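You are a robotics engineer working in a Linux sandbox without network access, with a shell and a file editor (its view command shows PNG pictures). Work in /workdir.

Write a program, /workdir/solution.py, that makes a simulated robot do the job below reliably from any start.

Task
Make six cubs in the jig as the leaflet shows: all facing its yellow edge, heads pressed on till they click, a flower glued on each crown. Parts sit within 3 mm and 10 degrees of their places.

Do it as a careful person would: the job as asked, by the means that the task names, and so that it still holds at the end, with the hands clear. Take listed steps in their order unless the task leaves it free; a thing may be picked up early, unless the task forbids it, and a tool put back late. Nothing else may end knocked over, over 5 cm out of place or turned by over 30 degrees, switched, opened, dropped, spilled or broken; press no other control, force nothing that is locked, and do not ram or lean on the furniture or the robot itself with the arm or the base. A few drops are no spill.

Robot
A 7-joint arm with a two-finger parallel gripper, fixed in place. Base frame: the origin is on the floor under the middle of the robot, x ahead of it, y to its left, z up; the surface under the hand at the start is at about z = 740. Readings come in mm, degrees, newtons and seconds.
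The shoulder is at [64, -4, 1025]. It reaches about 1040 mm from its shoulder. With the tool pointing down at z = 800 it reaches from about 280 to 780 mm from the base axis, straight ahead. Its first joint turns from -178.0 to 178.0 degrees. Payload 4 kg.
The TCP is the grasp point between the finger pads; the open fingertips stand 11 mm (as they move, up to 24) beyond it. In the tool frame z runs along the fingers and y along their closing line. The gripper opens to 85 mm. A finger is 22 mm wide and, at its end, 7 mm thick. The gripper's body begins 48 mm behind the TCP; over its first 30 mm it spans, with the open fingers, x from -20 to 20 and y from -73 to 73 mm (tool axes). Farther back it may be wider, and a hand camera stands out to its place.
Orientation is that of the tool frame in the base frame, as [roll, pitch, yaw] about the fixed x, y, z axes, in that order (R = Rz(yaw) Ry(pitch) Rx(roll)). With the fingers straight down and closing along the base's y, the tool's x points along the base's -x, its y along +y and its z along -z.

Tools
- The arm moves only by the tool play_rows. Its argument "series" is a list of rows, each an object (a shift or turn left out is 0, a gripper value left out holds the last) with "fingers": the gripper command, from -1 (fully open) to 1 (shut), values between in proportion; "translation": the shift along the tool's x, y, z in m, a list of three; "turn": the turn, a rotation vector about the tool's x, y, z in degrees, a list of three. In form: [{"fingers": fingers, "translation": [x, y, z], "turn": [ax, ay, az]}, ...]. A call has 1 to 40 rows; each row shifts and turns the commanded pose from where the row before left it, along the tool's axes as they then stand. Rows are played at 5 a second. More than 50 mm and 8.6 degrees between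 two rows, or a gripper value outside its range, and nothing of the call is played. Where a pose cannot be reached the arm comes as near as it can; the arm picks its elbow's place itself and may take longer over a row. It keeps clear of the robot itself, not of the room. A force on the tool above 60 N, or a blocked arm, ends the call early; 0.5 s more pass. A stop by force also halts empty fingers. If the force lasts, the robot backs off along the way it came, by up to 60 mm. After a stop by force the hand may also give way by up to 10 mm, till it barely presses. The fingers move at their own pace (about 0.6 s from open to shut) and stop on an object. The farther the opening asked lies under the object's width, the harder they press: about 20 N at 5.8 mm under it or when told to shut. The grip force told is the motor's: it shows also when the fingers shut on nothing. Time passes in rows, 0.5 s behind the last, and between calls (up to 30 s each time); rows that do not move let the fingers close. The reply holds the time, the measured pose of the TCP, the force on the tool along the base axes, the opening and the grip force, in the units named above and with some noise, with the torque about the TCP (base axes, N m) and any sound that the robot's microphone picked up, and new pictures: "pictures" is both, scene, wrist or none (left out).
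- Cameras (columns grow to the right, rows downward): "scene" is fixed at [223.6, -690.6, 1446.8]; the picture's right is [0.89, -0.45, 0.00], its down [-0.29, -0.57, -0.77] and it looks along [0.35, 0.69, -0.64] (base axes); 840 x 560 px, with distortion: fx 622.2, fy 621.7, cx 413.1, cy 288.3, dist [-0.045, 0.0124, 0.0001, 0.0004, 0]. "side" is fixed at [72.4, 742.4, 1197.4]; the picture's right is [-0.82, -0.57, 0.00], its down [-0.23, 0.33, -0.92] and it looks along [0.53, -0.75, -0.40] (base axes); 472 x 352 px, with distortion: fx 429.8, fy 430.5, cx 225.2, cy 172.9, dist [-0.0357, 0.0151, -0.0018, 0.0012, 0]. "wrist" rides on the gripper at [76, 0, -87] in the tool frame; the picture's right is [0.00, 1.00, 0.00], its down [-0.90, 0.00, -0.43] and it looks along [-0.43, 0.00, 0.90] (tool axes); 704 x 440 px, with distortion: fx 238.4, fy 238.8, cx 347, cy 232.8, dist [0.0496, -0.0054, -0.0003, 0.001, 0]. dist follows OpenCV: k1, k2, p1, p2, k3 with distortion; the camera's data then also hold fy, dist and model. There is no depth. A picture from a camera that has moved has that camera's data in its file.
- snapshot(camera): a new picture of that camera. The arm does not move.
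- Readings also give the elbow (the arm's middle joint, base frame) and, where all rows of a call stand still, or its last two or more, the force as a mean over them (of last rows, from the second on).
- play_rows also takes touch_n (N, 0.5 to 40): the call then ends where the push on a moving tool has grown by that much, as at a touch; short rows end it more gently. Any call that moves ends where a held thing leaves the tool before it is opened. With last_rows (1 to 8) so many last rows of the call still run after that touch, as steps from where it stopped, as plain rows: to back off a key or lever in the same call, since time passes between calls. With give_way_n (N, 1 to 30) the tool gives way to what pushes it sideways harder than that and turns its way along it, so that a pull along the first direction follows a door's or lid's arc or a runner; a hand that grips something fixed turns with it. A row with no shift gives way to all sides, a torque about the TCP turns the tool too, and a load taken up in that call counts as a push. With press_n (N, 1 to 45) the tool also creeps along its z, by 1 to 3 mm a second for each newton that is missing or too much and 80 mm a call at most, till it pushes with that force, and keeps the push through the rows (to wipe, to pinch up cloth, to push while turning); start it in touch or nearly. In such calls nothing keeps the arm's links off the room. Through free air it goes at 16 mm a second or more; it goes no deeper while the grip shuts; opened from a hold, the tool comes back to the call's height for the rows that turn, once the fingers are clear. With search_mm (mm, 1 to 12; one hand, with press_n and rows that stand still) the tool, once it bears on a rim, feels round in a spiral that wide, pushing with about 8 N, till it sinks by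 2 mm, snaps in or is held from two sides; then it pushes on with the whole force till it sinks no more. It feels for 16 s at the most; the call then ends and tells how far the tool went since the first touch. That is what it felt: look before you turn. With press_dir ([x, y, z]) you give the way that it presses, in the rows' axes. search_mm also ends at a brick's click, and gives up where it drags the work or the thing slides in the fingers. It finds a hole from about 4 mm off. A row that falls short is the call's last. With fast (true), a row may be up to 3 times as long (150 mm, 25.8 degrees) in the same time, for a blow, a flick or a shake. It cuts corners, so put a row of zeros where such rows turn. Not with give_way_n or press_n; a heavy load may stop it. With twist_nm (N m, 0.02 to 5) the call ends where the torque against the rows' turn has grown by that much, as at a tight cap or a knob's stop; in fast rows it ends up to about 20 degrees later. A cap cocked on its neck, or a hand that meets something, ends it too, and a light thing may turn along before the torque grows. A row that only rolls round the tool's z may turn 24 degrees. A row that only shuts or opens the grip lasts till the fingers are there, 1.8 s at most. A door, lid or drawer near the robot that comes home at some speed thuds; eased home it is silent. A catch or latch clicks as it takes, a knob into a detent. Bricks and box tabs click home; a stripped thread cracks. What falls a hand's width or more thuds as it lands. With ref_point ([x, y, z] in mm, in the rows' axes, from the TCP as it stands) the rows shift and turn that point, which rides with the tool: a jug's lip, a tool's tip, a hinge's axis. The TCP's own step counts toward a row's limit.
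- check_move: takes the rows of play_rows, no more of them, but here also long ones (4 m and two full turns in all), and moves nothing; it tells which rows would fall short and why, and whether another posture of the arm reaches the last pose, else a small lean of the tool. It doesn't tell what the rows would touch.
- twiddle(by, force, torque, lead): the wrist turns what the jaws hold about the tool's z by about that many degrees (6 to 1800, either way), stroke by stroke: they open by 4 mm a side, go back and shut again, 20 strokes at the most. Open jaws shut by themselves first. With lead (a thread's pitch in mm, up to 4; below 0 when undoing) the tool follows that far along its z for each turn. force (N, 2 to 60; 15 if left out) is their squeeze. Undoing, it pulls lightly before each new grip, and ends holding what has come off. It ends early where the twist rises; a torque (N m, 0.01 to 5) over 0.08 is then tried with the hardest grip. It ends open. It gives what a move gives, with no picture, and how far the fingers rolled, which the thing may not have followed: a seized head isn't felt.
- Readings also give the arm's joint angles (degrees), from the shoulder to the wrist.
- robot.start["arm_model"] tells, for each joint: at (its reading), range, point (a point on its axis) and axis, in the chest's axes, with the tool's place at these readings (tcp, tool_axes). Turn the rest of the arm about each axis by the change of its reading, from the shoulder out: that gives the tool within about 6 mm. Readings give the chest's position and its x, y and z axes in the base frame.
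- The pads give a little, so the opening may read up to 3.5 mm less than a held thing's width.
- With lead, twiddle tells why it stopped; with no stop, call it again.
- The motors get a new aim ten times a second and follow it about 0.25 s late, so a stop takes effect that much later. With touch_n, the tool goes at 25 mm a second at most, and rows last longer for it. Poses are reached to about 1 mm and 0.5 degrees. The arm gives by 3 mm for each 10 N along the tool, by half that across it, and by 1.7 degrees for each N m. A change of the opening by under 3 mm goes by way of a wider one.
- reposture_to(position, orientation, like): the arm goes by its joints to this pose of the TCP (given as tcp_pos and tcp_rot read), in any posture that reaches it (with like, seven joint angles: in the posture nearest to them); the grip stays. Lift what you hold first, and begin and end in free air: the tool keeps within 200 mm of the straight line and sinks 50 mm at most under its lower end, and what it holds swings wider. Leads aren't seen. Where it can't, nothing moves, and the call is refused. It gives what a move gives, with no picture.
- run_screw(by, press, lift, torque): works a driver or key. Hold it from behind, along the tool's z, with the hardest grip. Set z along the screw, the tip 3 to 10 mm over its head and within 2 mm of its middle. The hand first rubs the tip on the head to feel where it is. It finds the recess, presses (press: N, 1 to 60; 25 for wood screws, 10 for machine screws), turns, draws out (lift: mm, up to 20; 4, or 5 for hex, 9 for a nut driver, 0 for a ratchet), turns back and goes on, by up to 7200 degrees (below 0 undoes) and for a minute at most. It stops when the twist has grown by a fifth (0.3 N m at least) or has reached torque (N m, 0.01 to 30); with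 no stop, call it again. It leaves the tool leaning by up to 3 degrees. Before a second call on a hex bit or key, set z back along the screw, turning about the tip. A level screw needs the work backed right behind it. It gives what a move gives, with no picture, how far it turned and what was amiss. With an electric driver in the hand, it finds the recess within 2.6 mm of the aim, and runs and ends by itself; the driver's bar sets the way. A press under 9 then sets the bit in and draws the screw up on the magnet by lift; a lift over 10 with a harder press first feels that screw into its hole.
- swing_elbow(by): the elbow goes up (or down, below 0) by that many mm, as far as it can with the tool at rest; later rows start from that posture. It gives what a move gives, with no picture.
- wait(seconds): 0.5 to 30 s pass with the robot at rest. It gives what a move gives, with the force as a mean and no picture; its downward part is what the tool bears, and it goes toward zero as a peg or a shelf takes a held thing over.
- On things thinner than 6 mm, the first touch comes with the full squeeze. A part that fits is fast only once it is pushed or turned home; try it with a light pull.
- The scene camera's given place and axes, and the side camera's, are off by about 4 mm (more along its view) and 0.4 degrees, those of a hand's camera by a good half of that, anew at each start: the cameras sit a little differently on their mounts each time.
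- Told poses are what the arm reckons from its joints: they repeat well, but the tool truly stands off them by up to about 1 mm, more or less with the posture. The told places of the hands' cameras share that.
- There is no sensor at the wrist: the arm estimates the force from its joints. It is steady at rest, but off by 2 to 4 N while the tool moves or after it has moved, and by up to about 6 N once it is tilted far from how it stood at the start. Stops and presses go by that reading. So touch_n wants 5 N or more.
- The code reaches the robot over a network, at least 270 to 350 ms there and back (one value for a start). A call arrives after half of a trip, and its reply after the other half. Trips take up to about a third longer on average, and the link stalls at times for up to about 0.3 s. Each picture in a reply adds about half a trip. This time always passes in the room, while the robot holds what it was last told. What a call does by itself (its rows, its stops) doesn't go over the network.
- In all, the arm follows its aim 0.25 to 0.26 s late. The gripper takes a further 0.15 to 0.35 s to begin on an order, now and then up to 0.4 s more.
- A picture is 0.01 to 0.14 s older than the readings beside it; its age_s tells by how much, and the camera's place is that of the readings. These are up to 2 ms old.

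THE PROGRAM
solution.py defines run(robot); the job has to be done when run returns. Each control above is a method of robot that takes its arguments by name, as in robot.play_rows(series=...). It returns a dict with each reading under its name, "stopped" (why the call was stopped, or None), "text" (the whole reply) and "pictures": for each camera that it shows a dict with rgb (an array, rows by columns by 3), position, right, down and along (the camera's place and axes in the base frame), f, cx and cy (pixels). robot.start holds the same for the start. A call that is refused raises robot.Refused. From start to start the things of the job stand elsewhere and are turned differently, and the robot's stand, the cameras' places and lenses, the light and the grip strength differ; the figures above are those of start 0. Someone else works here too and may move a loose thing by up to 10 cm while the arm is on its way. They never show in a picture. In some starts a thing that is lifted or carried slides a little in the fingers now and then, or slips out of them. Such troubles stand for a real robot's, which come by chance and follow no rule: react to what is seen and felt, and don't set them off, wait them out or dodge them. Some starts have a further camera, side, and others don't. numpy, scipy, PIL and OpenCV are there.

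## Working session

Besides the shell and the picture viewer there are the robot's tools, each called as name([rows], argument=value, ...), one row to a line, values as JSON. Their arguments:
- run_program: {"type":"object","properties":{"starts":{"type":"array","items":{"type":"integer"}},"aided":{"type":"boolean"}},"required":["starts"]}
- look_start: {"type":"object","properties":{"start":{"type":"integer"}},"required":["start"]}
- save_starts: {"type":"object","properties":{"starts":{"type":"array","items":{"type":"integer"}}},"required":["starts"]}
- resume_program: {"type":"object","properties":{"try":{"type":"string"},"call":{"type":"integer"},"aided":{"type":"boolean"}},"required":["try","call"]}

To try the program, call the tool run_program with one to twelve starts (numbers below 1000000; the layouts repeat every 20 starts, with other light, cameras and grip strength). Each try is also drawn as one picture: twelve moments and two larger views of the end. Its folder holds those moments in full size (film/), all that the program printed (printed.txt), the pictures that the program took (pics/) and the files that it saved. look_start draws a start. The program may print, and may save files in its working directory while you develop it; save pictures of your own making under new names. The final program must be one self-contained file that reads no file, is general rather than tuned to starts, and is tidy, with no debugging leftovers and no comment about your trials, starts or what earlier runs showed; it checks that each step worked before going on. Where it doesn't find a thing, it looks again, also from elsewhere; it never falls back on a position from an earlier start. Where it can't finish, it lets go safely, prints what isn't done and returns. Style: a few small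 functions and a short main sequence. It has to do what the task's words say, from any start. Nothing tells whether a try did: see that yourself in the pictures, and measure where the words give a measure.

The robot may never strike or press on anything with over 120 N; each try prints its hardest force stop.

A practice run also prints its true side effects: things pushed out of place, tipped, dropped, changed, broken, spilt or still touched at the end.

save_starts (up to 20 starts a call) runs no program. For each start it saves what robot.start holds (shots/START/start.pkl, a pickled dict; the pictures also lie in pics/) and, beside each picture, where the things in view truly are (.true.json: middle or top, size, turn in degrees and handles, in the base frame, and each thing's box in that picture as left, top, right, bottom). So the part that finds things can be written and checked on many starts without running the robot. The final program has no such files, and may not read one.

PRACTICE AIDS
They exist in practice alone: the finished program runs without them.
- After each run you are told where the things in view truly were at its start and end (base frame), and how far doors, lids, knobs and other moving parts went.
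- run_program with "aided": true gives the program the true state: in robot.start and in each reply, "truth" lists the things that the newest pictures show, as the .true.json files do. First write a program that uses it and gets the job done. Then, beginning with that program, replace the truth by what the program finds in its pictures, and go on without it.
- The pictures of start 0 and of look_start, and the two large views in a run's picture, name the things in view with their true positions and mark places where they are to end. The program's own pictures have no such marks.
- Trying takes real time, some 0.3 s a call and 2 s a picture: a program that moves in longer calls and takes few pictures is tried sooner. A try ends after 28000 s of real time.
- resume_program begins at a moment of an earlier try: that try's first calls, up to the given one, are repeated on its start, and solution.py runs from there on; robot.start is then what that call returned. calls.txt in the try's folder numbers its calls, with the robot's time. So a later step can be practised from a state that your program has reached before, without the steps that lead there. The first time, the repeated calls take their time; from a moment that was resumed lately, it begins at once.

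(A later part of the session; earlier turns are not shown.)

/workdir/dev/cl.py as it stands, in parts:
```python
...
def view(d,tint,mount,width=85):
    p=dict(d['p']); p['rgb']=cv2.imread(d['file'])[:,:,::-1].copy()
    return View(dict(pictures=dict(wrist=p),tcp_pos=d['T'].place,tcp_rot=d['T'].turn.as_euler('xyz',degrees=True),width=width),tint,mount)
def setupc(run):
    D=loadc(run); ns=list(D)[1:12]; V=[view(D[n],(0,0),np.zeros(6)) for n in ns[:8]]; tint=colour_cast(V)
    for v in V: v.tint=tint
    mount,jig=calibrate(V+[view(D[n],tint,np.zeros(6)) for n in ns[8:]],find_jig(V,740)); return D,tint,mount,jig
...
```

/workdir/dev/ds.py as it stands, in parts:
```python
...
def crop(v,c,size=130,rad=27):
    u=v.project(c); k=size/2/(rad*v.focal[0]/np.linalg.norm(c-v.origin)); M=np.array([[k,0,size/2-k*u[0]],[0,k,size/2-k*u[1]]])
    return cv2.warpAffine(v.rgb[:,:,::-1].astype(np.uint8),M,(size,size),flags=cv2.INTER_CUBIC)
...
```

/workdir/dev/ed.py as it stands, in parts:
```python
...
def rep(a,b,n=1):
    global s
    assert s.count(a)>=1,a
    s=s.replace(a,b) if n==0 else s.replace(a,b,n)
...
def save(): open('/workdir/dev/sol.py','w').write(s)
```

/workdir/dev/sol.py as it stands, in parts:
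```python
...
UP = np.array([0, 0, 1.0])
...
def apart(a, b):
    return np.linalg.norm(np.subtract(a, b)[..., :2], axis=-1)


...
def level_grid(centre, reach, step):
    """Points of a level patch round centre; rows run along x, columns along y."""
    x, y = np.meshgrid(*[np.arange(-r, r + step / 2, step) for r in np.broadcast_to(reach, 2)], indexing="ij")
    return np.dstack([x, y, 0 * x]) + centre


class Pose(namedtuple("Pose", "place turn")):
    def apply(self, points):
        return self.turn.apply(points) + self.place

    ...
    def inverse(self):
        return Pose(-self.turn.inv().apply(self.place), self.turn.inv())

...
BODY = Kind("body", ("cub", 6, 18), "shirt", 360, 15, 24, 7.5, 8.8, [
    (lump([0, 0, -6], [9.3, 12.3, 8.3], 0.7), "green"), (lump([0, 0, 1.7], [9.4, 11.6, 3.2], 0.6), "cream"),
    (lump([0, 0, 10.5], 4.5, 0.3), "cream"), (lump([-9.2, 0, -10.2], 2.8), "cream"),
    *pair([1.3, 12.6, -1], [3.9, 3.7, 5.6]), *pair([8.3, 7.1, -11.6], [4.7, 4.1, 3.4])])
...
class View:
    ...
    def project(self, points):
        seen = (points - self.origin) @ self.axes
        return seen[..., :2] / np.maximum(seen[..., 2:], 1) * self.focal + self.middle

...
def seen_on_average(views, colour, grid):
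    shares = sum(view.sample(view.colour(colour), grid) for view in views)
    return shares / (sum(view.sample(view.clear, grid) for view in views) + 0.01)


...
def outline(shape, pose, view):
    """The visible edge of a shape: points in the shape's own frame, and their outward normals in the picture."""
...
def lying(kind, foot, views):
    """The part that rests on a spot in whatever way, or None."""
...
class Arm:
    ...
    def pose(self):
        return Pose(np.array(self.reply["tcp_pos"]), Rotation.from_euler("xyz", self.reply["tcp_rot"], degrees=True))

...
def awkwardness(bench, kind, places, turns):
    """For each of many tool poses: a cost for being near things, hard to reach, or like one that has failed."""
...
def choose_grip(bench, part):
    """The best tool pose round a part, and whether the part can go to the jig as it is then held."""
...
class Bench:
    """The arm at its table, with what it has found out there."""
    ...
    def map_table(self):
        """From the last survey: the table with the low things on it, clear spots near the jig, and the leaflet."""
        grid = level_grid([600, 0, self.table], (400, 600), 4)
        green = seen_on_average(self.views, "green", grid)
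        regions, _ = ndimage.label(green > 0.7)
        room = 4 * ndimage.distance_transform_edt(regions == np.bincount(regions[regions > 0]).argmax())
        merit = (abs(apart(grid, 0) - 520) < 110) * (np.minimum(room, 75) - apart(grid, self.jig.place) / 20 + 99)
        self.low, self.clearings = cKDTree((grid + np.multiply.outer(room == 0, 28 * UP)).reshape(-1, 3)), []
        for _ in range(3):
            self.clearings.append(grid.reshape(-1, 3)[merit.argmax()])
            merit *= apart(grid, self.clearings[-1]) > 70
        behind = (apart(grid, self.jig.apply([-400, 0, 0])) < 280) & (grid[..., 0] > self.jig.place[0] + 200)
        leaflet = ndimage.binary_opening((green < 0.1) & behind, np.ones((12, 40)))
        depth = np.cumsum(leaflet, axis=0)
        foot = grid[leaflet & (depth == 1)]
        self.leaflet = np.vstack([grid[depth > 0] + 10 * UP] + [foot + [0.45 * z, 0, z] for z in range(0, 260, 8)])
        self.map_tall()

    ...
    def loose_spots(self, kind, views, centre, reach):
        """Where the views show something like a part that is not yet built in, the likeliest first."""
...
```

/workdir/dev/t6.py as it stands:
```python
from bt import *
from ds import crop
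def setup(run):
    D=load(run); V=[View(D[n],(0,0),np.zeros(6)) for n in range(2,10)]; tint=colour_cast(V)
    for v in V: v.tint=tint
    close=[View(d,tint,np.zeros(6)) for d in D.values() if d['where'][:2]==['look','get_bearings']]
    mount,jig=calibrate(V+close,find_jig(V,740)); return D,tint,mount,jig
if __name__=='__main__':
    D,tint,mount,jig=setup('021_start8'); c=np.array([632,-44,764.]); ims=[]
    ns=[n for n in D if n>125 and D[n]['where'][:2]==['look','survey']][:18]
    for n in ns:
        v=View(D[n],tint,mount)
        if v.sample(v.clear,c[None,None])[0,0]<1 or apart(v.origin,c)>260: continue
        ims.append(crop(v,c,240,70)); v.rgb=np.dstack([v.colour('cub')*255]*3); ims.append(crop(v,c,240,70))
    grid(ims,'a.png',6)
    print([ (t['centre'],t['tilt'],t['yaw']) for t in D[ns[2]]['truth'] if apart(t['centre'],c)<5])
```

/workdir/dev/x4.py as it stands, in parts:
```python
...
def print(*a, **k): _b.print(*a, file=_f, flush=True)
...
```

```bash
cd /workdir/dev; sed -n 780,1104p sol.py
```

```text
        grid = level_grid(centre, reach, 2)
        grid[..., 2] = self.floor(grid) + 2 + kind.rise
        spots = [spot for spot in patches(views, grid, *kind.mark) if self.tall.query(spot)[0] > 8 and apart(spot, 0) < 1000
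                 and all(apart(spot, part.pose.place) > 17 for part in self.built.values())][:24]
        merits = np.array([likeness(kind, spot, views) for spot in spots])
        return [spots[i] for i in np.argsort(-merits) if merits[i] > 0.26]

    def examine(self, kind, spot):
        """Look down on a spot; gives the part of that kind at or near it, or None."""
        for _ in range(2):
            view = self.look(over(spot, self.table + 270), width=85)
            near = self.loose_spots(kind, [view], spot, 150)
            if not near:
                return None
            spot, aimed = min(near, key=lambda other: apart(other, spot)), spot
            if apart(spot, aimed) < 30:
                break
        return standing(kind, spot, view) or lying(kind, spot - kind.rise * UP, [view] + self.look_round(spot))

    def look_round(self, spot):
        """Two slanting views of a spot, as far apart as the arm can take them."""
        twist, tilt = each_of(np.arange(-100, 101, 20), [-10, 0, 10, 20, 30])
        turns = pointing(bearing(spot) + twist, tilt)
        places = spot - 90 * turns.apply(UP)
        cost = awkwardness(self, BOTTLE, places, turns) + 0.1 * tilt
        return [self.look(Pose(places[best], turns[best])) for best in ((cost + side * twist / 15).argmin() for side in (1, -1))]

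    def find(self, kind):
        """A loose part of a kind from the spots that the survey shows, any on the jig first; a new survey when they run out."""
        self.arm.straighten()
        for _ in range(3):
            if not self.views:
                self.survey()
                self.find_stand()
                self.map_table()
            if kind.name not in self.spots:
                left = sum(name == kind.name for name, _ in self.missing())
                seen = self.loose_spots(kind, self.views, [580, 0, 0], (400, 680))
                self.spots[kind.name] = sorted(seen[:left + 2], key=lambda spot: -spot[2])
            spots = self.spots[kind.name]
            while spots:
                if part := self.examine(kind, spots[0]):
                    spots[:] = [part.pose.place] + [spot for spot in spots[1:] if apart(spot, part.pose.place) > 15]
                    return part
                spots.pop(0)
            self.views = []
        raise Setback(f"no loose {kind.name} is in sight")

    # -- handling parts

    def take(self, part, hand):
        """Look again from close by and grip the part. A flower is so flat that the fingers feel for the floor."""
        kind, arm = part.kind, self.arm
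        self.failed.append(hand)
        view = self.look(aloft(hand.backed(HOVER), hand.place[2] + 45), width=kind.opening)
        pose, share = fit(kind.shape, [part.view, view], part.pose, [2, 2, 3, 0.01, 0.01, 5])
        if share < 0.55 * part.share:
            raise Setback(f"the {kind.name} is no longer where it was")
        hand = pose * part.pose.inverse() * hand
        flat = kind.name == "flower" and abs(pose.lean - 90) > 60 and pose.place[2] < self.table + 30
        goal = arm.close_in(hand, hand.raised(32))
        early = arm.feel(goal.raised(-7 * flat)) - 7 * flat
        if early > 3.5:
            raise Setback(f"something is in the way round the {kind.name}")
        if flat:
            pose = pose.raised(early)
            arm.move(hand.raised(early + 1))
        arm.grip(0)
        if not kind.width - 3 < arm.width < kind.opening - 4:
            raise Setback(f"the fingers missed the {kind.name}")
        self.failed.pop()
        place, turn = arm.pose.inverse() * pose
        self.held = kind, Pose(place * [1, 0, 1], turn)
        self.spots[kind.name] = [spot for spot in self.spots.get(kind.name, []) if apart(spot, pose.place) > 15]

    def carry(self, hand, **options):
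        """Lift the held thing and bring it to a tool pose, no higher than it takes to clear what stands on the way."""
        kind, held = self.held
        self.arm.move(self.arm.aim.raised(25), step=10)
        load = held.apply(surface(kind)[::7])
        centres, radii = np.hsplit(np.vstack([hand_spheres(kind), np.c_[load, np.zeros(len(load))]]), [3])
        way = np.array([pose.apply(centres) - pose.place[2] * UP for pose in self.arm.path([hand], 12)])
        height = self.table + 42 - (way[..., 2] - radii.T).min()
        while height < TRAVEL + 40 and (self.tall.query(way + height * UP, distance_upper_bound=70)[0] - radii.T).min() < 12:
            height += 8
        self.arm.travel(hand, height, step=35, **options)

    def see_held(self):
        """From the newest picture: how the held thing sits in the fingers."""
        kind, held = self.held
        view, pose = View(self.arm.reply, self.tint, self.mount), self.arm.pose * held
        if kind is BOTTLE:
            starts = [pose * Pose(np.array([0.4 * lean, 0, 0]), Rotation.from_euler("y", lean, degrees=True))
                      for lean in range(-10, 11, 5)]
            pose, share = best_fit(kind.shape, [view], starts, [3, 2, 1.5, 4, 5, 6], reaches=(6, 4, 3, 2, 1.5, 1.5))
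        else:
            doubt = [2, 2, 1, 0.5, 4, 1] if kind is HEAD else [2, 2, 0.3, 0.5, 0.5, 5]
            pose, share = fit(kind.shape, [view], pose, doubt, axes=self.arm.pose.turn.as_matrix())
        if self.arm.width < kind.width - 3 or share < 0.14:
            raise Setback(f"the {kind.name} is not in the fingers as it was")
        self.held = kind, self.arm.pose.inverse() * pose

    def line_up(self, target, gap):
        """Bring the held part over its target, look at it and come down to a gap; gives the tool pose that puts it there."""
        hand = target * self.held[1].inverse()
        self.bound = self.held[0], target, hand
        self.carry(hand.raised(gap + 15), rest=2, pictures="wrist")
        self.see_held()
        hand = target * self.held[1].inverse()
        return self.arm.close_in(hand, hand.raised(gap))

    def let_go(self):
        """Open the fingers, draw back and look."""
        self.arm.grip(self.arm.width + 11)
        self.held = self.bound = None
        return self.look(self.arm.aim.backed(40), step=20)

    def set_down(self):
        """Put the held part on a clear spot, as upright as the hand can turn it."""
        kind, held = self.held
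        hand = choose_release(self)
        self.failed.append(hand)
        self.carry(hand.raised(55))
        if self.arm.feel(hand.raised(-8), force=5, step=4) > 18:
            raise Setback("the spot is not clear")
        self.failed.pop()
        self.spots[kind.name].insert(0, (hand * held).place)
        self.let_go()

    def fetch(self, kind):
        """A part and a grip on it that suits the jig. One that has toppled or stands awkwardly is first put on a clear spot."""
        for _ in range(8):
            part = self.find(kind)
            hand, direct = choose_grip(self, part)
            if direct:
                return part, hand
            self.take(part, hand)
            self.set_down()
        raise Setback(f"no good grip on a {kind.name}")

    def fallen_in(self):
        """A part that slipped out on its way may stand just where it was bound for; gives it and a grip on it, or None."""
        if self.bound:
            (kind, target, hand), self.bound = self.bound, None
            if part := standing(kind, target.place, self.look(over(target.place, self.table + 270), width=85)):
                pose = Pose(part.pose.place, about_z(target.yaw + wrap(part.pose.yaw - target.yaw, kind.symmetry)))
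                return part._replace(pose=pose), pose * target.inverse() * hand
        return None

    def leave(self, kind, pocket, target):
        """Let go of a part and note it as built in; tells whether it is seen to sit in its place."""
        self.built[kind.name, pocket] = Part(kind, target, None, 0)
        self.map_tall()
        starts = [target, Pose(target.place, about_z(target.yaw + 180))]
        for look in (self.let_go, lambda: self.look(over(target.place, self.table + 250), width=85)):
            pose, share = best_fit(kind.shape, [look()], starts, [3, 3, 0.3, 0.5, 0.5, 8])
            if share > 0.22 and apart(pose.place, target.place) < 2.5 and abs(wrap(pose.yaw - target.yaw, kind.symmetry)) < 8:
                self.built[kind.name, pocket] = Part(kind, Pose(pose.place, about_z(pose.yaw)), None, share)
                return True
        return False

    def add_body(self, pocket):
        target = Pose(self.jig.apply(POCKETS[pocket] + [-1, 0, BOARD - FRAMES + BODY.rise]), self.jig.turn)
        self.take(*(self.fallen_in() or self.fetch(BODY)))
        hand = self.line_up(target, 12)
        if self.arm.feel(hand.raised(-2), force=5) > 8:
            self.views = []
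            raise Setback("the body does not go into its pocket")
        if not self.leave(BODY, pocket, target):
            del self.built["body", pocket]
            self.map_tall()
            self.spots["body"].insert(0, target.place)
            raise Setback("the body does not sit as it should")

    def add_head(self, pocket):
        target = Pose(np.r_[self.built["body", pocket].pose.place[:2], self.table + BOARD + NECK], self.jig.turn)
        self.take(*(self.fallen_in() or self.fetch(HEAD)))
        hand = self.line_up(target, 14)
        for depth in (3, 7):
            self.arm.feel(hand.raised(-depth), force=10, step=2.5)
            if "snap" in str(self.arm.reply.get("heard")):
                return self.leave(HEAD, pocket, target)
        raise Setback("the head did not click")

    # -- glue

    def take_bottle(self):
        """Grip the bottle by its narrow sides, with the camera on the side of its label, and lift it out."""
        arm = self.arm
        grip = Pose(BOTTLE.rise * UP, pointing(180, -27)).backed(12)
        front = (self.stand * grip).backed(170)
        arm.travel(Pose(front.place, pointing(bearing(front.place), 15)), width=BOTTLE.opening)
        arm.reposture(front, elbow=45 if wrap(self.stand.yaw - bearing(self.stand.place)) > 5 else -45)
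        view = self.look((self.stand * grip).backed(HOVER))
        stand, share = fit(STAND, [view], self.stand, [5, 5, 0.3, 0.01, 0.01, 5], reaches=(9, 6, 4, 2.5, 1.5))
        if share < 0.25:
            self.views = []
            raise Setback("the glue is no longer where it was")
        self.stand = stand
        if arm.feel(stand * grip) > 2.5:
            raise Setback("something is in the way round the bottle")
        arm.grip(32)
        if not BOTTLE.width - 3 < arm.width < BOTTLE.width + 4:
            raise Setback("the fingers missed the bottle")
        self.held = BOTTLE, arm.pose.inverse() * stand.raised(BOTTLE.rise)
        arm.move(arm.aim.raised(90), step=15)

    def over_stand(self, height):
        """The tool pose that holds the bottle so high over its seat, and as upright as the arm's reach allows."""
        seat = self.stand.raised(BOTTLE.rise + height)
        leans = [Rotation.from_euler("y", -lean, degrees=True) for lean in range(20)]
        hands = [seat * Pose(NOZZLE - lean.apply(NOZZLE), lean) * self.held[1].inverse() for lean in leans]
        return min(hands, key=lambda hand: max(stretch(*hand), 12))

    def return_bottle(self):
        arm = self.arm
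        self.look(self.over_stand(90), height=self.table + 205)
        self.see_held()
        arm.move(self.over_stand(45))
        if arm.feel(self.over_stand(-2), force=5) > 10:
            raise Setback("the bottle does not go into its stand")
        arm.grip(BOTTLE.opening)
        self.held = None
        arm.move(arm.aim.backed(170))

    def dab(self, pocket, crown):
        """Take the bottle, touch a crown with its nozzle and put it back."""
        arm = self.arm
        self.take_bottle()
        turn = pointing(bearing(crown) + np.copysign(165, arm.reply["joint angles"][6]), -27)

        def nozzle_at(height):
            return Pose(crown + height * UP - turn.apply(self.held[1].apply(NOZZLE)), turn)

        self.look(nozzle_at(40), height=self.table + 205)
        self.see_held()
        goal = arm.close_in(nozzle_at(-6), nozzle_at(8))
        self.dabbed[pocket] = arm.reply["time_s"]
        if abs(arm.feel(goal, force=5, step=2.5) - 6) > 4.5:
            raise Setback("the nozzle did not meet the crown")
        self.return_bottle()

    def add_flower(self, pocket):
        """Dab the crown, press a flower on and hold it; it has stuck if the head follows a light pull."""
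        arm, head = self.arm, self.built["head", pocket].pose
        crown = head.place + CROWN * UP
        fallen = self.fallen_in()
        part, hand = fallen or self.fetch(FLOWER)
        if not fallen and arm.reply["time_s"] > self.dabbed.get(pocket, -FRESH) + FRESH:
            self.dab(pocket, crown)
            arm.reposture(inboard(hand.place))
        self.take(part, hand)
        yaw = self.jig.yaw + 72 * round(wrap((arm.pose * self.held[1]).yaw - arm.pose.yaw - self.jig.yaw) / 72)
        target = Pose(crown + FLOWER.rise * UP, about_z(yaw))
        hand = target * self.held[1].inverse() if fallen else self.line_up(target, 9)
        for _ in range(2):
            arm.feel(hand.raised(-5), force=5)
            arm.press(hand, 10)
            arm.wait(HOLD)
            before, _ = fit(HEAD.shape, [self.look(hand, step=2)], head, [1, 1, 1, 0.01, 0.01, 1])
            after, _ = fit(HEAD.shape, [self.look(hand.raised(4), step=2)], before.raised(2), [0.05, 0.05, 5, 0.01, 0.01, 0.01])
            if after.place[2] - before.place[2] > 1.8:
                arm.feel(hand.raised(-1), force=5)
                return self.leave(FLOWER, pocket, target)
        self.dabbed.pop(pocket, None)
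        raise Setback("the flower did not stick")

    # -- the order of things

    def missing(self):
        return [(kind.name, pocket) for kind in (BODY, HEAD, FLOWER) for pocket in range(len(POCKETS))
                if (kind.name, pocket) not in self.built]

    def add_next(self):
        name, pocket = self.missing()[0]
        if self.spots and name not in self.spots:
            self.views = []
        {"body": self.add_body, "head": self.add_head, "flower": self.add_flower}[name](pocket)

    def recover(self):
        """Put away what is held, and rise. If it has slipped out, the table has to be surveyed again."""
        arm = self.arm
        arm.wait(0.5)
        if self.held and arm.width < self.held[0].width - 3:
            self.held, self.views = None, []
        if self.held:
            self.return_bottle() if self.held[0] is BOTTLE else self.set_down()
        arm.grip(min(arm.width + 6, 85))
        with suppress(OutOfReach):
            arm.move(aloft(arm.aim.backed(HOVER)), step=25)
        arm.straighten(anyway=True)

    def give_up(self):
        """Lower what is held till it touches, and let go of it there."""
        if self.held:
            self.arm.feel(Pose(np.r_[self.arm.aim.place[:2], self.table], self.arm.aim.turn), force=5)
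            self.let_go()


def attempt(bench, step):
    """Try a step till it works; gives what went wrong last, or None. No error may leave the hand on the work."""
    trouble = None
    for _ in range(10):
        try:
            if trouble:
                bench.recover()
            return step()
        except Exception as setback:
            trouble = setback
    return trouble


def run(robot):
    bench = Bench(robot)
    trouble = attempt(bench, bench.get_bearings)
    while bench.missing() and not trouble:
        trouble = attempt(bench, bench.add_next)
    if attempt(bench, bench.recover):
        with suppress(Setback):
            bench.give_up()
    for (name, pocket), part in bench.built.items():
        if not part.share:
            print(f"The {name} in place {pocket + 1} is fixed on, but does not seem to sit right.")
    if trouble:
        print(f"Stopped: {trouble}. Not done:", ", ".join(f"{name} {pocket + 1}" for name, pocket in bench.missing()))
```

```bash
cd /workdir/dev; cat r1.py; echo ------; cat cl.py; echo -----; cat ed.py; echo ----; cat mk.py; echo ----; cat x4.py; ls; ls /workdir; ls /workdir/tries 2>/dev/null | tail -30
```

```text
from cl import *
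import sol
D,tint,mount,jig=setupc('040_start219')
class R: start=dict(tcp_pos=[400,0,1000],tcp_rot=[180,0,0])
b=Bench(R); b.tint,b.mount,b.jig=tint,mount,jig
b.views=[view(D[n],tint,mount) for n in (95,97,98,99,100,102,103,104,105,107)]; b.map_table()
L=b.leaflet; print('leaflet',L.min(0),L.max(0)); F=L[abs(L[:,2]-740)<1]; print(F[F[:,1]>330])
out=[]
for ns in ((134,135,136),(149,150,151),(161,162,164)):
    V=[view(D[n],tint,mount) for n in ns]; near=b.loose_spots(BODY,V[:1],np.array([830,380,755.]),150); print(near)
    spot=min(near,key=lambda s:apart(s,[830,380,0])); part=lying(BODY,spot-15*UP,V); print(part.pose.place,part.pose.turn.apply(UP),part.share); out.append(part)
    hand,d=choose_grip(b,part); print(hand.place,hand.yaw,180-hand.lean,'part in tool',hand.inverse().apply(part.pose.place),'tips',fingertip(17), 'aw',awkwardness(b,part.kind,hand.place[None],Rotation.concatenate([hand.turn])))
pickle.dump((b.leaflet,b.low.data,b.jig,b.clearings,out),open('/tmp/r1.pkl','wb'))
------
from t6 import *
import json,glob
CAM=Pose(np.array([76,0,-87.]),Rotation.from_matrix(np.array([[0,1,0],[-0.9034,0,-0.4288],[-0.4288,0,0.9034]]).T))
def loadc(run):
    D={}
    for f in sorted(glob.glob(f'/workdir/runs/{run}/pics/*_wrist.json'),key=lambda f:int(f.split('/')[-1].split('_')[0])):
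        p=json.load(open(f)); n=int(f.split('/')[-1].split('_')[0])
        T=Pose(np.array(p['position']),Rotation.from_matrix(np.column_stack([p[k] for k in ('right','down','along')])))*CAM.inverse()
        D[n]=dict(p=p,file=f[:-4]+'png',T=T)
    return D
def view(d,tint,mount,width=85):
    p=dict(d['p']); p['rgb']=cv2.imread(d['file'])[:,:,::-1].copy()
    return View(dict(pictures=dict(wrist=p),tcp_pos=d['T'].place,tcp_rot=d['T'].turn.as_euler('xyz',degrees=True),width=width),tint,mount)
def setupc(run):
    D=loadc(run); ns=list(D)[1:12]; V=[view(D[n],(0,0),np.zeros(6)) for n in ns[:8]]; tint=colour_cast(V)
    for v in V: v.tint=tint
    mount,jig=calibrate(V+[view(D[n],tint,np.zeros(6)) for n in ns[8:]],find_jig(V,740)); return D,tint,mount,jig
if __name__=='__main__':
    D=loadc(sys.argv[1]); a,b=int(sys.argv[2]),int(sys.argv[3])
    for n,d in list(D.items())[a:b]: print(n,d['T'].place.round(),round(d['T'].yaw),round(180-d['T'].lean),end=' | ')
-----
s=open('/workdir/dev/sol.py').read()
def rep(a,b,n=1):
    global s
    assert s.count(a)>=1,a
    s=s.replace(a,b) if n==0 else s.replace(a,b,n)
def between(a,b,new):
    global s
    i=s.index(a); j=s.index(b,i); s=s[:i]+new+s[j:]
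def save(): open('/workdir/dev/sol.py','w').write(s)
----
import sys
s=open('/workdir/dev/sol.py').read()
if 'final' not in sys.argv: s+=open('/workdir/dev/tail.py').read()
for f in sys.argv[1:]:
    if f.endswith('.py'): s+=open('/workdir/dev/'+f).read()
open('/workdir/solution.py','w').write(s)
----

# ---- practice drops
import builtins as _b
def print(*a, **k): _b.print(*a, file=_f, flush=True)
_carry, _move = Bench.carry, Arm.move
_R = {}
def _c(self, hand, **o):
    rng = _R.setdefault('rng', np.random.default_rng(int(abs(self.jig.place[1]) * 100)))
    if self.bound and rng.random() < 0.3: self.arm.sabotage = min(rng.uniform(0.1, 1.25), 1); _R['kind'] = self.held[0].name
    return _carry(self, hand, **o)
def _m(self, *goals, **o):
    f, self.sabotage = getattr(self, 'sabotage', None), None
    if f is None: return _move(self, *goals, **o)
    poses = self.path(goals, o.get('step', 45)); poses += poses[-1:] * 3
    k = int(f * (len(poses) - 5)); poses = poses[:k + 5]
    rows = [{"translation": (s / 1000).tolist(), "turn": t.as_rotvec(degrees=True).tolist()} for s, t in (a.inverse() * b for a, b in zip(poses, poses[1:]))]
    rows[k]['fingers'] = 1 - (self.width + 8) / 42.5
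    self.call(self.robot.play_rows, poses[-1], series=rows[:40])
    self.wait(1); self.grip(0)
    _say('DROP', _R['kind'], round(f, 2), self.pose.place)
    raise Setback('dropped')
Bench.carry, Arm.move = _c, _m
P.pkl
S.pkl
__pycache__
a.png
b.png
bt.py
bz.py
c1.py
c2.py
c3.py
c4.py
c5.py
cal.pkl
cal0.pkl
cam.py
cl.py
clean_v6.py
dabs.py
dbg.txt
dr.py
ds.py
e1.py
e2.py
e3.py
e4.py
ed.py
ev.py
ev2.py
ev3.py
ev4.py
f.sh
fl1.py
gt.py
gt2.py
hs.py
kin.py
lib.py
lint.py
m0.png
m1.png
m2.png
m3.png
m4.png
mk.py
mont.py
per.py
pk.py
q1.py
q2.py
q3.py
q4.py
q5.py
q6.py
r1.py
shg.py
shp.py
sm.py
sol.py
sol_v1.py
sol_v2.py
sol_v3.py
sol_v4.py
sol_v5.py
sol_v6.py
sol_v7.py
sol_v8.py
sv.py
t1.py
t10.py
t11.py
t12.py
t13.py
t2.py
t3.py
t4.py
t5.py
t6.py
t7.py
t8.py
t9.py
tail.py
two.py
us.py
v.py
x1.py
x2.py
x3.py
x4.py
x5.py
x6.py
x7.py
dev
pics
runs
shots
solution.py
start0
```

```bash
cd /workdir/dev; ls /workdir/runs | tr '\n' ' '; du -sh /workdir/runs; cat > lf.py <<'E'
from cl import *
import sol,sys
class R: start=dict(tcp_pos=[400,0,1000],tcp_rot=[180,0,0])
def bench(run):
    D,tint,mount,jig=setupc(run)
    b=Bench(R); b.tint,b.mount,b.jig=tint,mount,jig
    b.views=[view(D[n],tint,mount) for n in list(D)[1:9]]; b.map_table(); return b
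if __name__=='__main__':
    tiles=[]
    for run in sys.argv[1:]:
        b=bench(run)
        grid=level_grid([600,0,740],(400,600),4)
        g=seen_on_average(b.views,'green',grid)
        im=np.dstack([g*255]*3).astype(np.uint8)
        F=b.leaflet[abs(b.leaflet[:,2]-740)<1]
        for p in F: im[int(round((p[0]-200)/4)),int(round((p[1]+600)/4))]=(0,0,255)
        im=cv2.resize(im[::-1,::-1],None,fx=1.5,fy=1.5,interpolation=cv2.INTER_NEAREST); cv2.putText(im,run,(5,290),0,0.5,(0,255,255)); tiles.append(im)
    while len(tiles)%3: tiles.append(0*tiles[0])
    cv2.imwrite('a.png',np.vstack([np.hstack(tiles[i:i+3]) for i in range(0,len(tiles),3)]))
E
python lf.py $(ls /workdir/runs | grep '^040_')
```

```text
002_start0 003_start0 004_start0 005_start0 006_start0 007_start0 008_start0 009_start0 010_start0 011_start0 012_start0 013_start1 013_start19 013_start28 013_start34 013_start6 013_start9 014_start0 015_start2 015_start3 015_start4 015_start5 016_start5 017_start5 018_start10 018_start11 018_start12 018_start13 018_start14 018_start15 018_start16 018_start17 018_start18 018_start24 018_start7 018_start8 019_start10 019_start11 019_start16 019_start17 019_start18 019_start8 020_start10 020_start11 020_start16 020_start17 020_start18 020_start8 021_start10 021_start11 021_start16 021_start17 021_start18 021_start8 022_start17 023_start17 024_start17 025_start0 025_start1 025_start19 025_start2 025_start3 025_start4 025_start5 025_start6 025_start8 025_start9 026_start132 026_start133 026_start134 026_start135 026_start136 026_start137 026_start138 026_start139 026_start140 026_start141 026_start142 026_start143 033_start1002 033_start1008 033_start1009 033_start1021 033_start1061 033_start1080 033_start1105 033_start1106 033_start1110 033_start1113 033_start1114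 033_start1117 034_start1002 034_start1008 034_start1009 034_start1021 034_start1061 034_start1080 034_start1105 034_start1106 034_start1110 034_start1113 034_start1114 034_start1117 035_start40 035_start41 035_start42 035_start43 035_start44 035_start45 035_start46 035_start47 035_start48 035_start49 035_start50 035_start51 036_start47 037_start47 038_start47 039_start47 040_start212 040_start213 040_start214 040_start215 040_start216 040_start217 040_start218 040_start219 040_start220 040_start221 040_start222 040_start223 14G	/workdir/runs
```

View /workdir/dev/a.png

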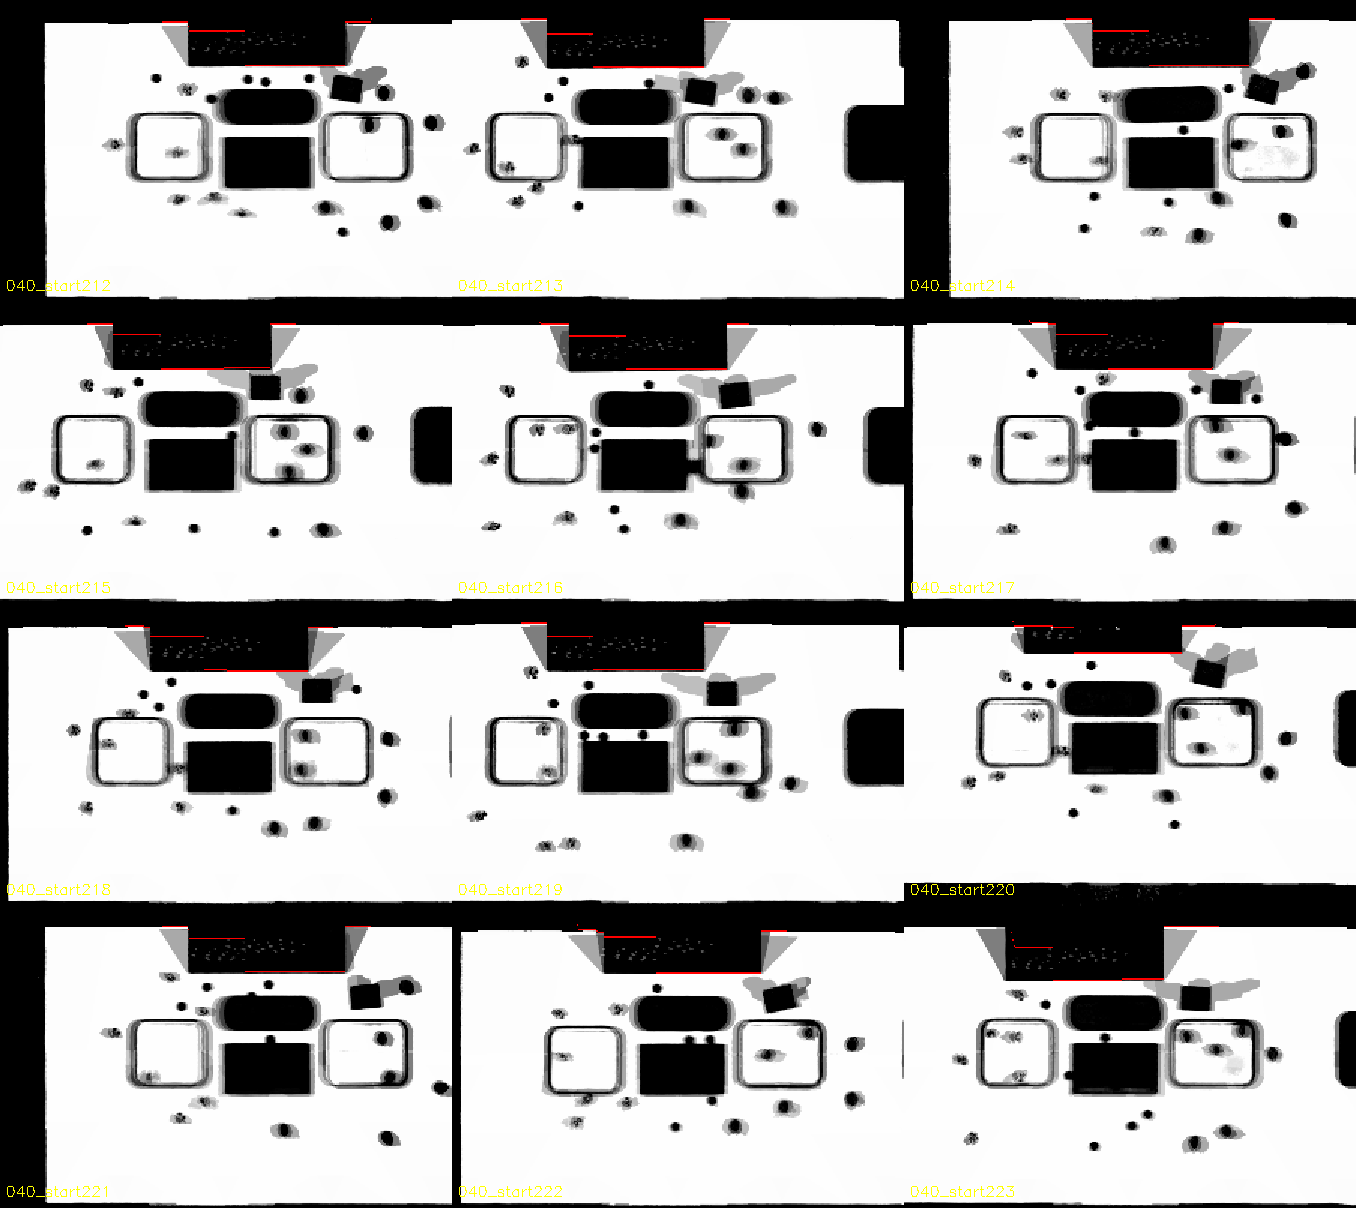

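```bash
cd /workdir/dev; cat > e.py <<'E'
from ed import *
rep("leaflet = ndimage.binary_opening((green < 0.1) & behind, np.ones((12, 40)))","leaflet = ndimage.binary_opening((ndimage.median_filter(green, 9) < 0.1) & behind, np.ones((12, 40)))")
save()
E
python e.py; python lf.py $(ls /workdir/runs | grep '^040_'); cp a.png b.png; python r1.py; cat t6.py | head -30; ls /workdir/runs/040_start219/film
```

```text
leaflet [828. -68. 740.] [1000.  348.  996.]
[[828. 332. 740.]
 [828. 336. 740.]
 [832. 340. 740.]
 [832. 344. 740.]
 [836. 348. 740.]]
[array([824., 368., 757.])]
[822.2 368.  760.6] [-0.4 -0.1  0.9] 0.27068225600868523
[805.8 374.1 775. ] -20.403515153326197 59.999999999999986 part in tool [-3.7  0.  22.4] tips 23.757142857142856 aw [0.3]
[array([856., 364., 757.])]
[855.8 358.3 749.7] [-0.2 -0.9 -0.2] 0.4092933973920803
[839.5 364.7 764.1] -21.353316340176832 59.999999999999986 part in tool [-3.7  0.  22.4] tips 23.757142857142856 aw [116.1]
[array([856., 364., 757.])]
[857.5 358.6 748.2] [-0.2 -1.  -0.2] 0.37255596334117275
[832.4 367.7 764.5] -19.77299319712218 52.0 part in tool [ 3.6  0.  31.1] tips 23.757142857142856 aw [81.4]
from bt import *
from ds import crop
def setup(run):
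    D=load(run); V=[View(D[n],(0,0),np.zeros(6)) for n in range(2,10)]; tint=colour_cast(V)
    for v in V: v.tint=tint
    close=[View(d,tint,np.zeros(6)) for d in D.values() if d['where'][:2]==['look','get_bearings']]
    mount,jig=calibrate(V+close,find_jig(V,740)); return D,tint,mount,jig
if __name__=='__main__':
    D,tint,mount,jig=setup('021_start8'); c=np.array([632,-44,764.]); ims=[]
    ns=[n for n in D if n>125 and D[n]['where'][:2]==['look','survey']][:18]
    for n in ns:
        v=View(D[n],tint,mount)
        if v.sample(v.clear,c[None,None])[0,0]<1 or apart(v.origin,c)>260: continue
        ims.append(crop(v,c,240,70)); v.rgb=np.dstack([v.colour('cub')*255]*3); ims.append(crop(v,c,240,70))
    grid(ims,'a.png',6)
    print([ (t['centre'],t['tilt'],t['yaw']) for t in D[ns[2]]['truth'] if apart(t['centre'],c)<5])
00_0s.png
01_25s.png
02_55s.png
03_85s.png
04_115s.png
05_151s.png
06_207s.png
07_270s.png
08_366s.png
09_498s.png
10_637s.png
11_829s.png
```

View /workdir/dev/b.png

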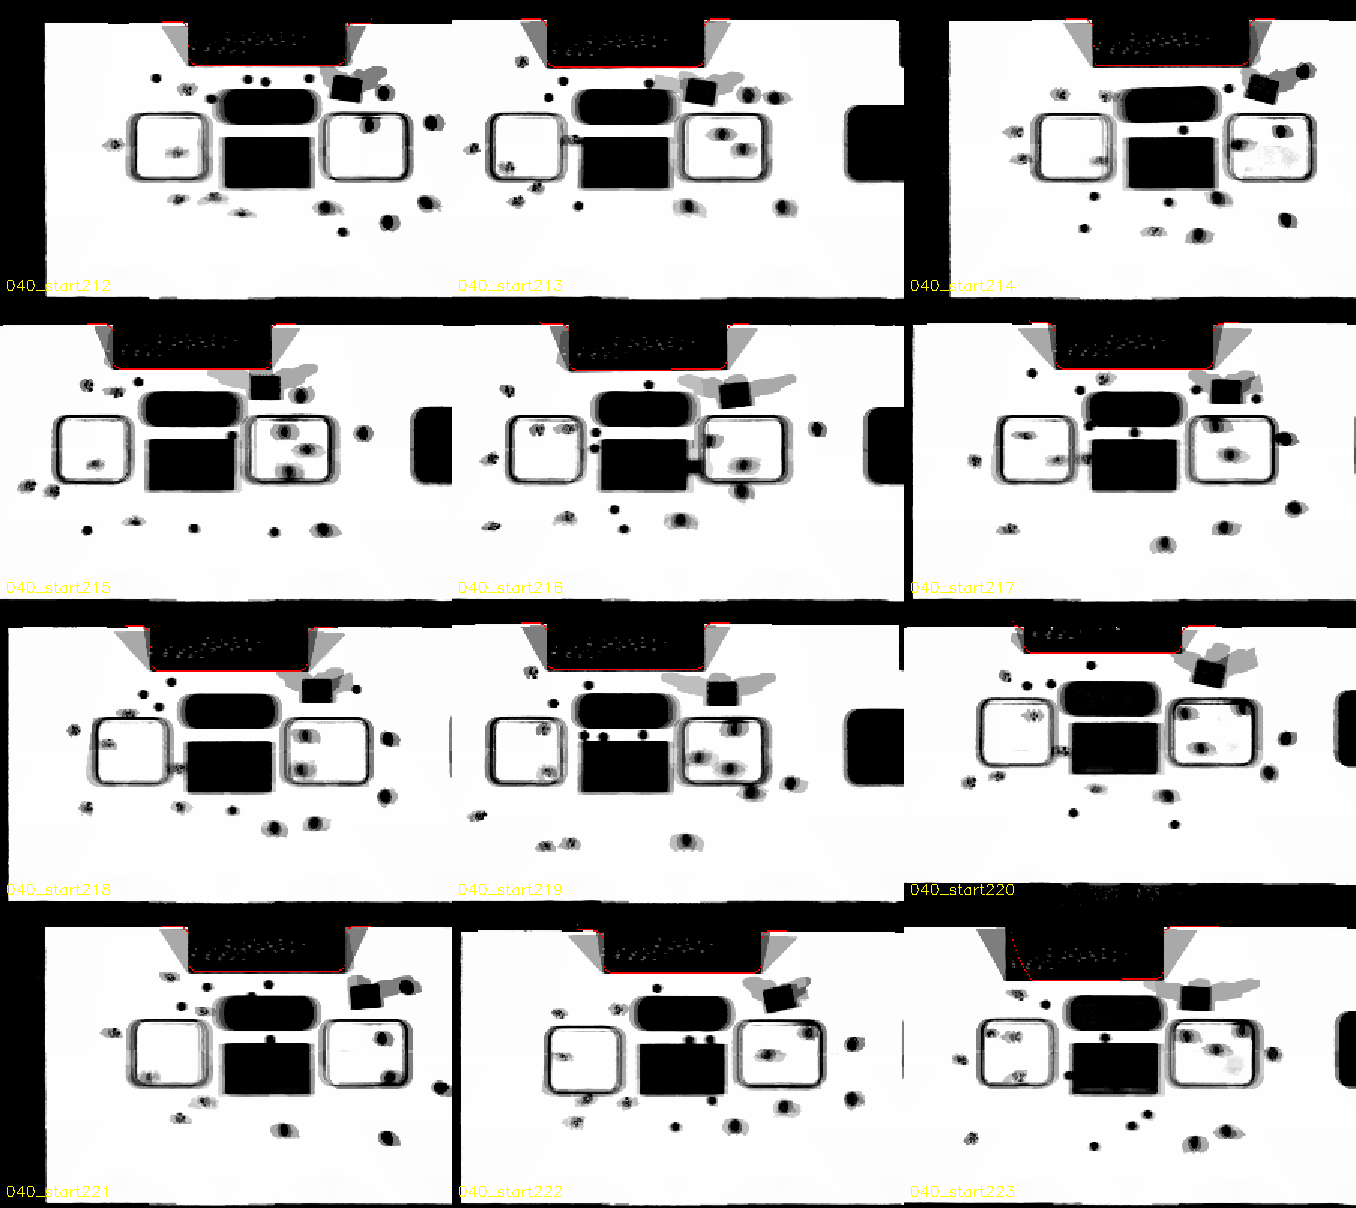

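View /workdir/start0/pics/000_scene.png

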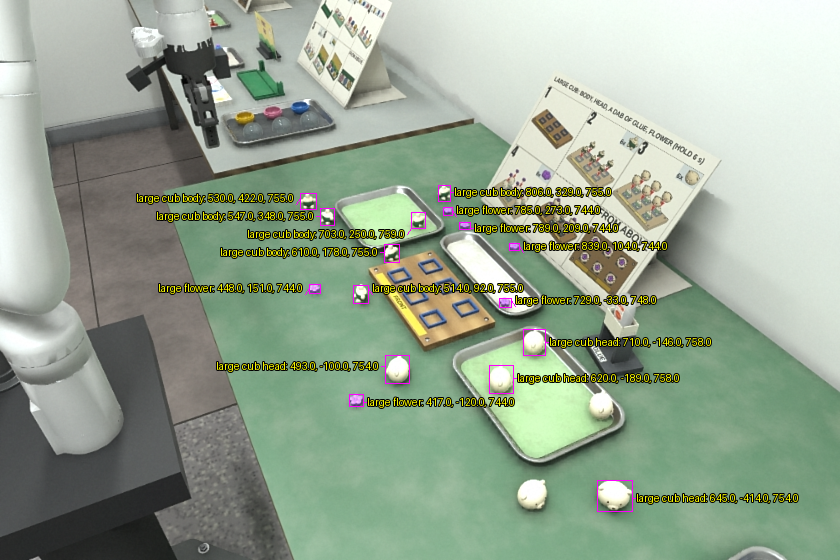

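```bash
cd /workdir/dev; cat > e.py <<'E'
from ed import *
rep("leaflet = ndimage.binary_opening((ndimage.median_filter(green, 9) < 0.1) & behind, np.ones((12, 40)))","leaflet = ndimage.binary_opening(ndimage.binary_fill_holes(green < 0.1) & behind, np.ones((12, 40)))")
rep("self.jig.apply([-400, 0, 0])) < 280)","self.jig.apply([-400, 0, 0])) < 360)")
save()
E
python e.py; python lf.py $(ls /workdir/runs | grep -E '^(040_start(223|220|219)|026_start13[2-9]|035_start4[0-9])'); python - <<'E'
import cv2
im=cv2.imread('/workdir/dev/a.png'); import numpy as np
rows=[im[i:i+110] for i in range(0,im.shape[0],302)]
cv2.imwrite('/workdir/dev/b.png',np.vstack(rows))
E
cat ds.py | head -30; cat lib.py | head -40
```

```text
from bt import *
import glob,ast,os
def samples():
    if os.path.exists('/tmp/ds.pkl'): return pickle.load(open('/tmp/ds.pkl','rb'))
    out=[]
    for run in sorted(glob.glob('/workdir/runs/020_*')):
        run=run.split('/')[-1]; t=open(f'/workdir/runs/{run}/dbg.txt').read(); D=load(run)
        tint=[float(x) for x in re.findall(r'colour_cast \[array\(\[(.*?)\]',t)[-1].split(',')]
        V=[View(D[n],(0,0),np.zeros(6)) for n in range(2,10)]; tint=colour_cast(V)
        for v in V: v.tint=tint
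        close=[View(d,tint,np.zeros(6)) for d in D.values() if d['where'][:2]==['look','get_bearings']]
        mount,jig=calibrate(V+close,find_jig(V,740))
        for m in re.finditer(r'SAMPLE (\d+) (\w+) (\[.*?\]) (\d+) (\S+)',t):
            n=int(m[1]); c=np.array(ast.literal_eval(m[3]))
            if c[2]<700: continue
            ns=[k for k in D if n<=k<=n+4 and D[k]['where']==['look']][:3]
            out.append(dict(run=run[9:],n=n,kind=m[2],c=c,tilt=int(m[4]),yaw=float(m[5]),reps=[D[k] for k in ns],tint=tint,mount=mount))
    pickle.dump(out,open('/tmp/ds.pkl','wb')); return out
def crop(v,c,size=130,rad=27):
    u=v.project(c); k=size/2/(rad*v.focal[0]/np.linalg.norm(c-v.origin)); M=np.array([[k,0,size/2-k*u[0]],[0,k,size/2-k*u[1]]])
    return cv2.warpAffine(v.rgb[:,:,::-1].astype(np.uint8),M,(size,size),flags=cv2.INTER_CUBIC)
if __name__=='__main__':
    S=samples(); ims=[]; seen={}
    for s in sorted(S,key=lambda s:(s['kind'],s['tilt'])):
        key=(s['kind'],s['tilt']); seen[key]=seen.get(key,0)+1
        if seen[key]>(3 if s['tilt']==180 else 2 if s['tilt'] in (123,107,113,71) else 1) or len(s['reps'])<3: continue
        for d in s['reps']:
            im=crop(View(d,s['tint'],s['mount']),s['c'],140,16 if s['kind']=='flower' else 27); cv2.putText(im,f"{s['run']}/{s['n']} t{s['tilt']} z{s['c'][2]:.0f}",(2,11),0,.38,(0,0,255)); ims.append(im)
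    print(seen); grid(ims,'a.png',9)
import numpy as np, pickle, os, sys, time
from scipy.spatial.transform import Rotation as Rot
def pose(r):
    return np.array(r['tcp_pos'],float), Rot.from_euler('xyz',r['tcp_rot'],degrees=True)
def down(yaw,tilt=0,az=None):
    # yaw: azimuth of tool x (camera side); tool z leans toward azimuth az by tilt
    R=Rot.from_euler('z',yaw,degrees=True)*Rot.from_euler('x',180,degrees=True)
    az=np.radians(yaw if az is None else az)
    return Rot.from_rotvec(np.array([np.sin(az),-np.cos(az),0])*tilt,degrees=True)*R
def fing(w): return float(np.clip(1-2*w/85,-1,1))
class Arm:
    def __init__(s,robot):
        s.robot=robot; s.r=robot.start; s.cmd=pose(s.r)
    def show(s,tag):
        r=s.r
        print(tag,r['time_s'],r['tcp_pos'],r['tcp_rot'],'F',r['wrist_force'],'w',r['width'],r['gripper_force'],'q',[int(x) for x in r['joint angles']],r['stopped'],{k:v for k,v in r.items() if k not in KN})
    def rows(s,rows,tag='rows',**kw):
        s.r=s.robot.play_rows(series=rows,**kw); s.show(tag); return s.r
    def go(s,p,R=None,step=40,w=None,still=0,**kw):
        p0,R0=pose(s.r); p=np.array(p,float)
        if R is None: R=s.cmd[1]
        rv=(R0.inv()*R).as_rotvec(degrees=True)
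        n=int(max(1,np.ceil(np.linalg.norm(p-p0)/step),np.ceil(np.linalg.norm(rv)/8)))
        rows=[];Rk=R0
        for k in range(n):
            rows.append({'translation':(Rk.inv().apply(p-p0)/n/1000).tolist(),'turn':(rv/n).tolist()})
            Rk=Rk*Rot.from_rotvec(rv/n,degrees=True)
        if w is not None: rows[0]['fingers']=fing(w)
        rows+=[{'translation':[0,0,0]}]*still
        s.cmd=(p,R)
        return s.rows(rows,'go %s'%np.round(p,1),**kw)
    def grip(s,w,n=1,**kw):
        return s.rows([{'fingers':fing(w)}]*n,'grip %.1f'%w,**kw)
    def camto(s,target,R,d,**kw):
        c=np.array([76,0,-87.]);al=np.array([-0.43,0,0.9])
        return s.go(np.array(target)-R.apply(c+al*d),R,pictures='wrist',**kw)
KN={'stopped','text','time_s','tcp_pos','tcp_rot','wrist_force','wrist_torque','width','gripper_force','joint angles','elbow','chest position','chest axes','truth','pictures','arm_model',"joints allow a turn about the tool's z of"}
```

View /workdir/dev/b.png

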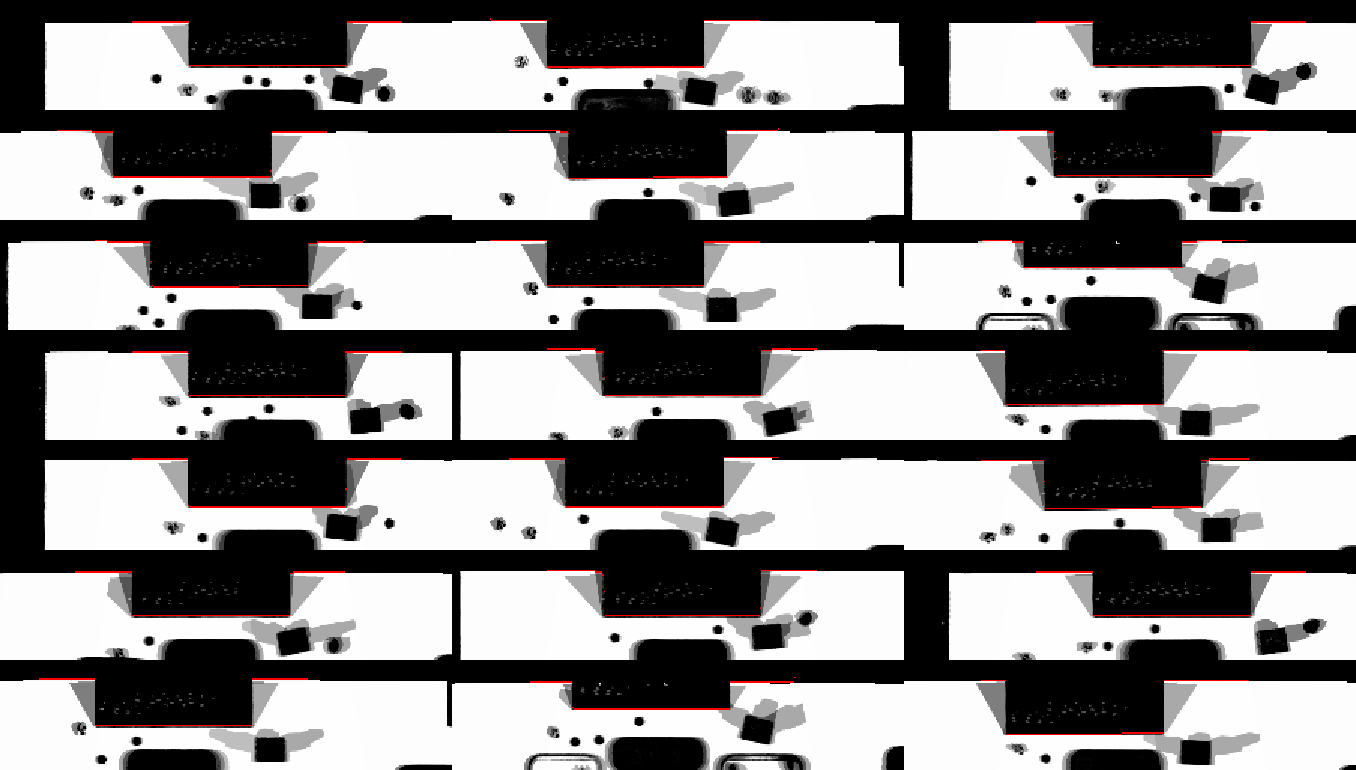

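```bash
cd /workdir/dev; cat > r2.py <<'E'
from cl import *
import sol
D,tint,mount,jig=setupc('040_start219')
class R: start=dict(tcp_pos=[400,0,1000],tcp_rot=[180,0,0])
b=Bench(R); b.tint,b.mount,b.jig=tint,mount,jig
b.views=[view(D[n],tint,mount) for n in (95,97,98,99,100,102,103,104,105,107)]; b.map_table()
ims=[]
def draw(v,part,c,size=260,rad=45):
    im=crop(v,c,size,rad); u=v.project(c); k=size/2/(rad*v.focal[0]/np.linalg.norm(c-v.origin))
    if part:
        for p in v.project(part.pose.apply(outline(part.kind.shape,part.pose,v)[0])): cv2.circle(im,tuple(((p-u)*k+size/2).astype(int).tolist()),1,(0,0,255),-1)
    return im
for ns in ((134,135,136),(149,150,151)):
    V=[view(D[n],tint,mount) for n in ns]; near=b.loose_spots(BODY,V[:1],np.array([830,380,755.]),150); print(near,[b.tall.query(n)[0] for n in near])
    spot=min(near,key=lambda s:apart(s,[830,380,0])); part=lying(BODY,spot-15*UP,V); print(part.pose.place,part.pose.turn.apply(UP),part.share)
    ims+=[draw(v,part,spot) for v in V]
    hand,d=choose_grip(b,part); print(hand.place,hand.yaw,180-hand.lean,'part in tool',hand.inverse().apply(part.pose.place),'aw',awkwardness(b,part.kind,hand.place[None],Rotation.concatenate([hand.turn])))
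grid(ims,'a.png',3)
E
python r2.py
```

```text
[array([824., 368., 757.])] [25.317977802344327]
[822.2 368.  760.6] [-0.4 -0.1  0.9] 0.27068225600868523
[805.8 374.1 775. ] -20.403515153326197 59.999999999999986 part in tool [-3.7  0.  22.4] aw [0.3]
[array([856., 364., 757.])] [21.18962010041709]
[855.8 358.3 749.7] [-0.2 -0.9 -0.2] 0.4092933973920803
[839.5 364.7 764.1] -21.353316340176832 59.999999999999986 part in tool [-3.7  0.  22.4] aw [116.1]
```

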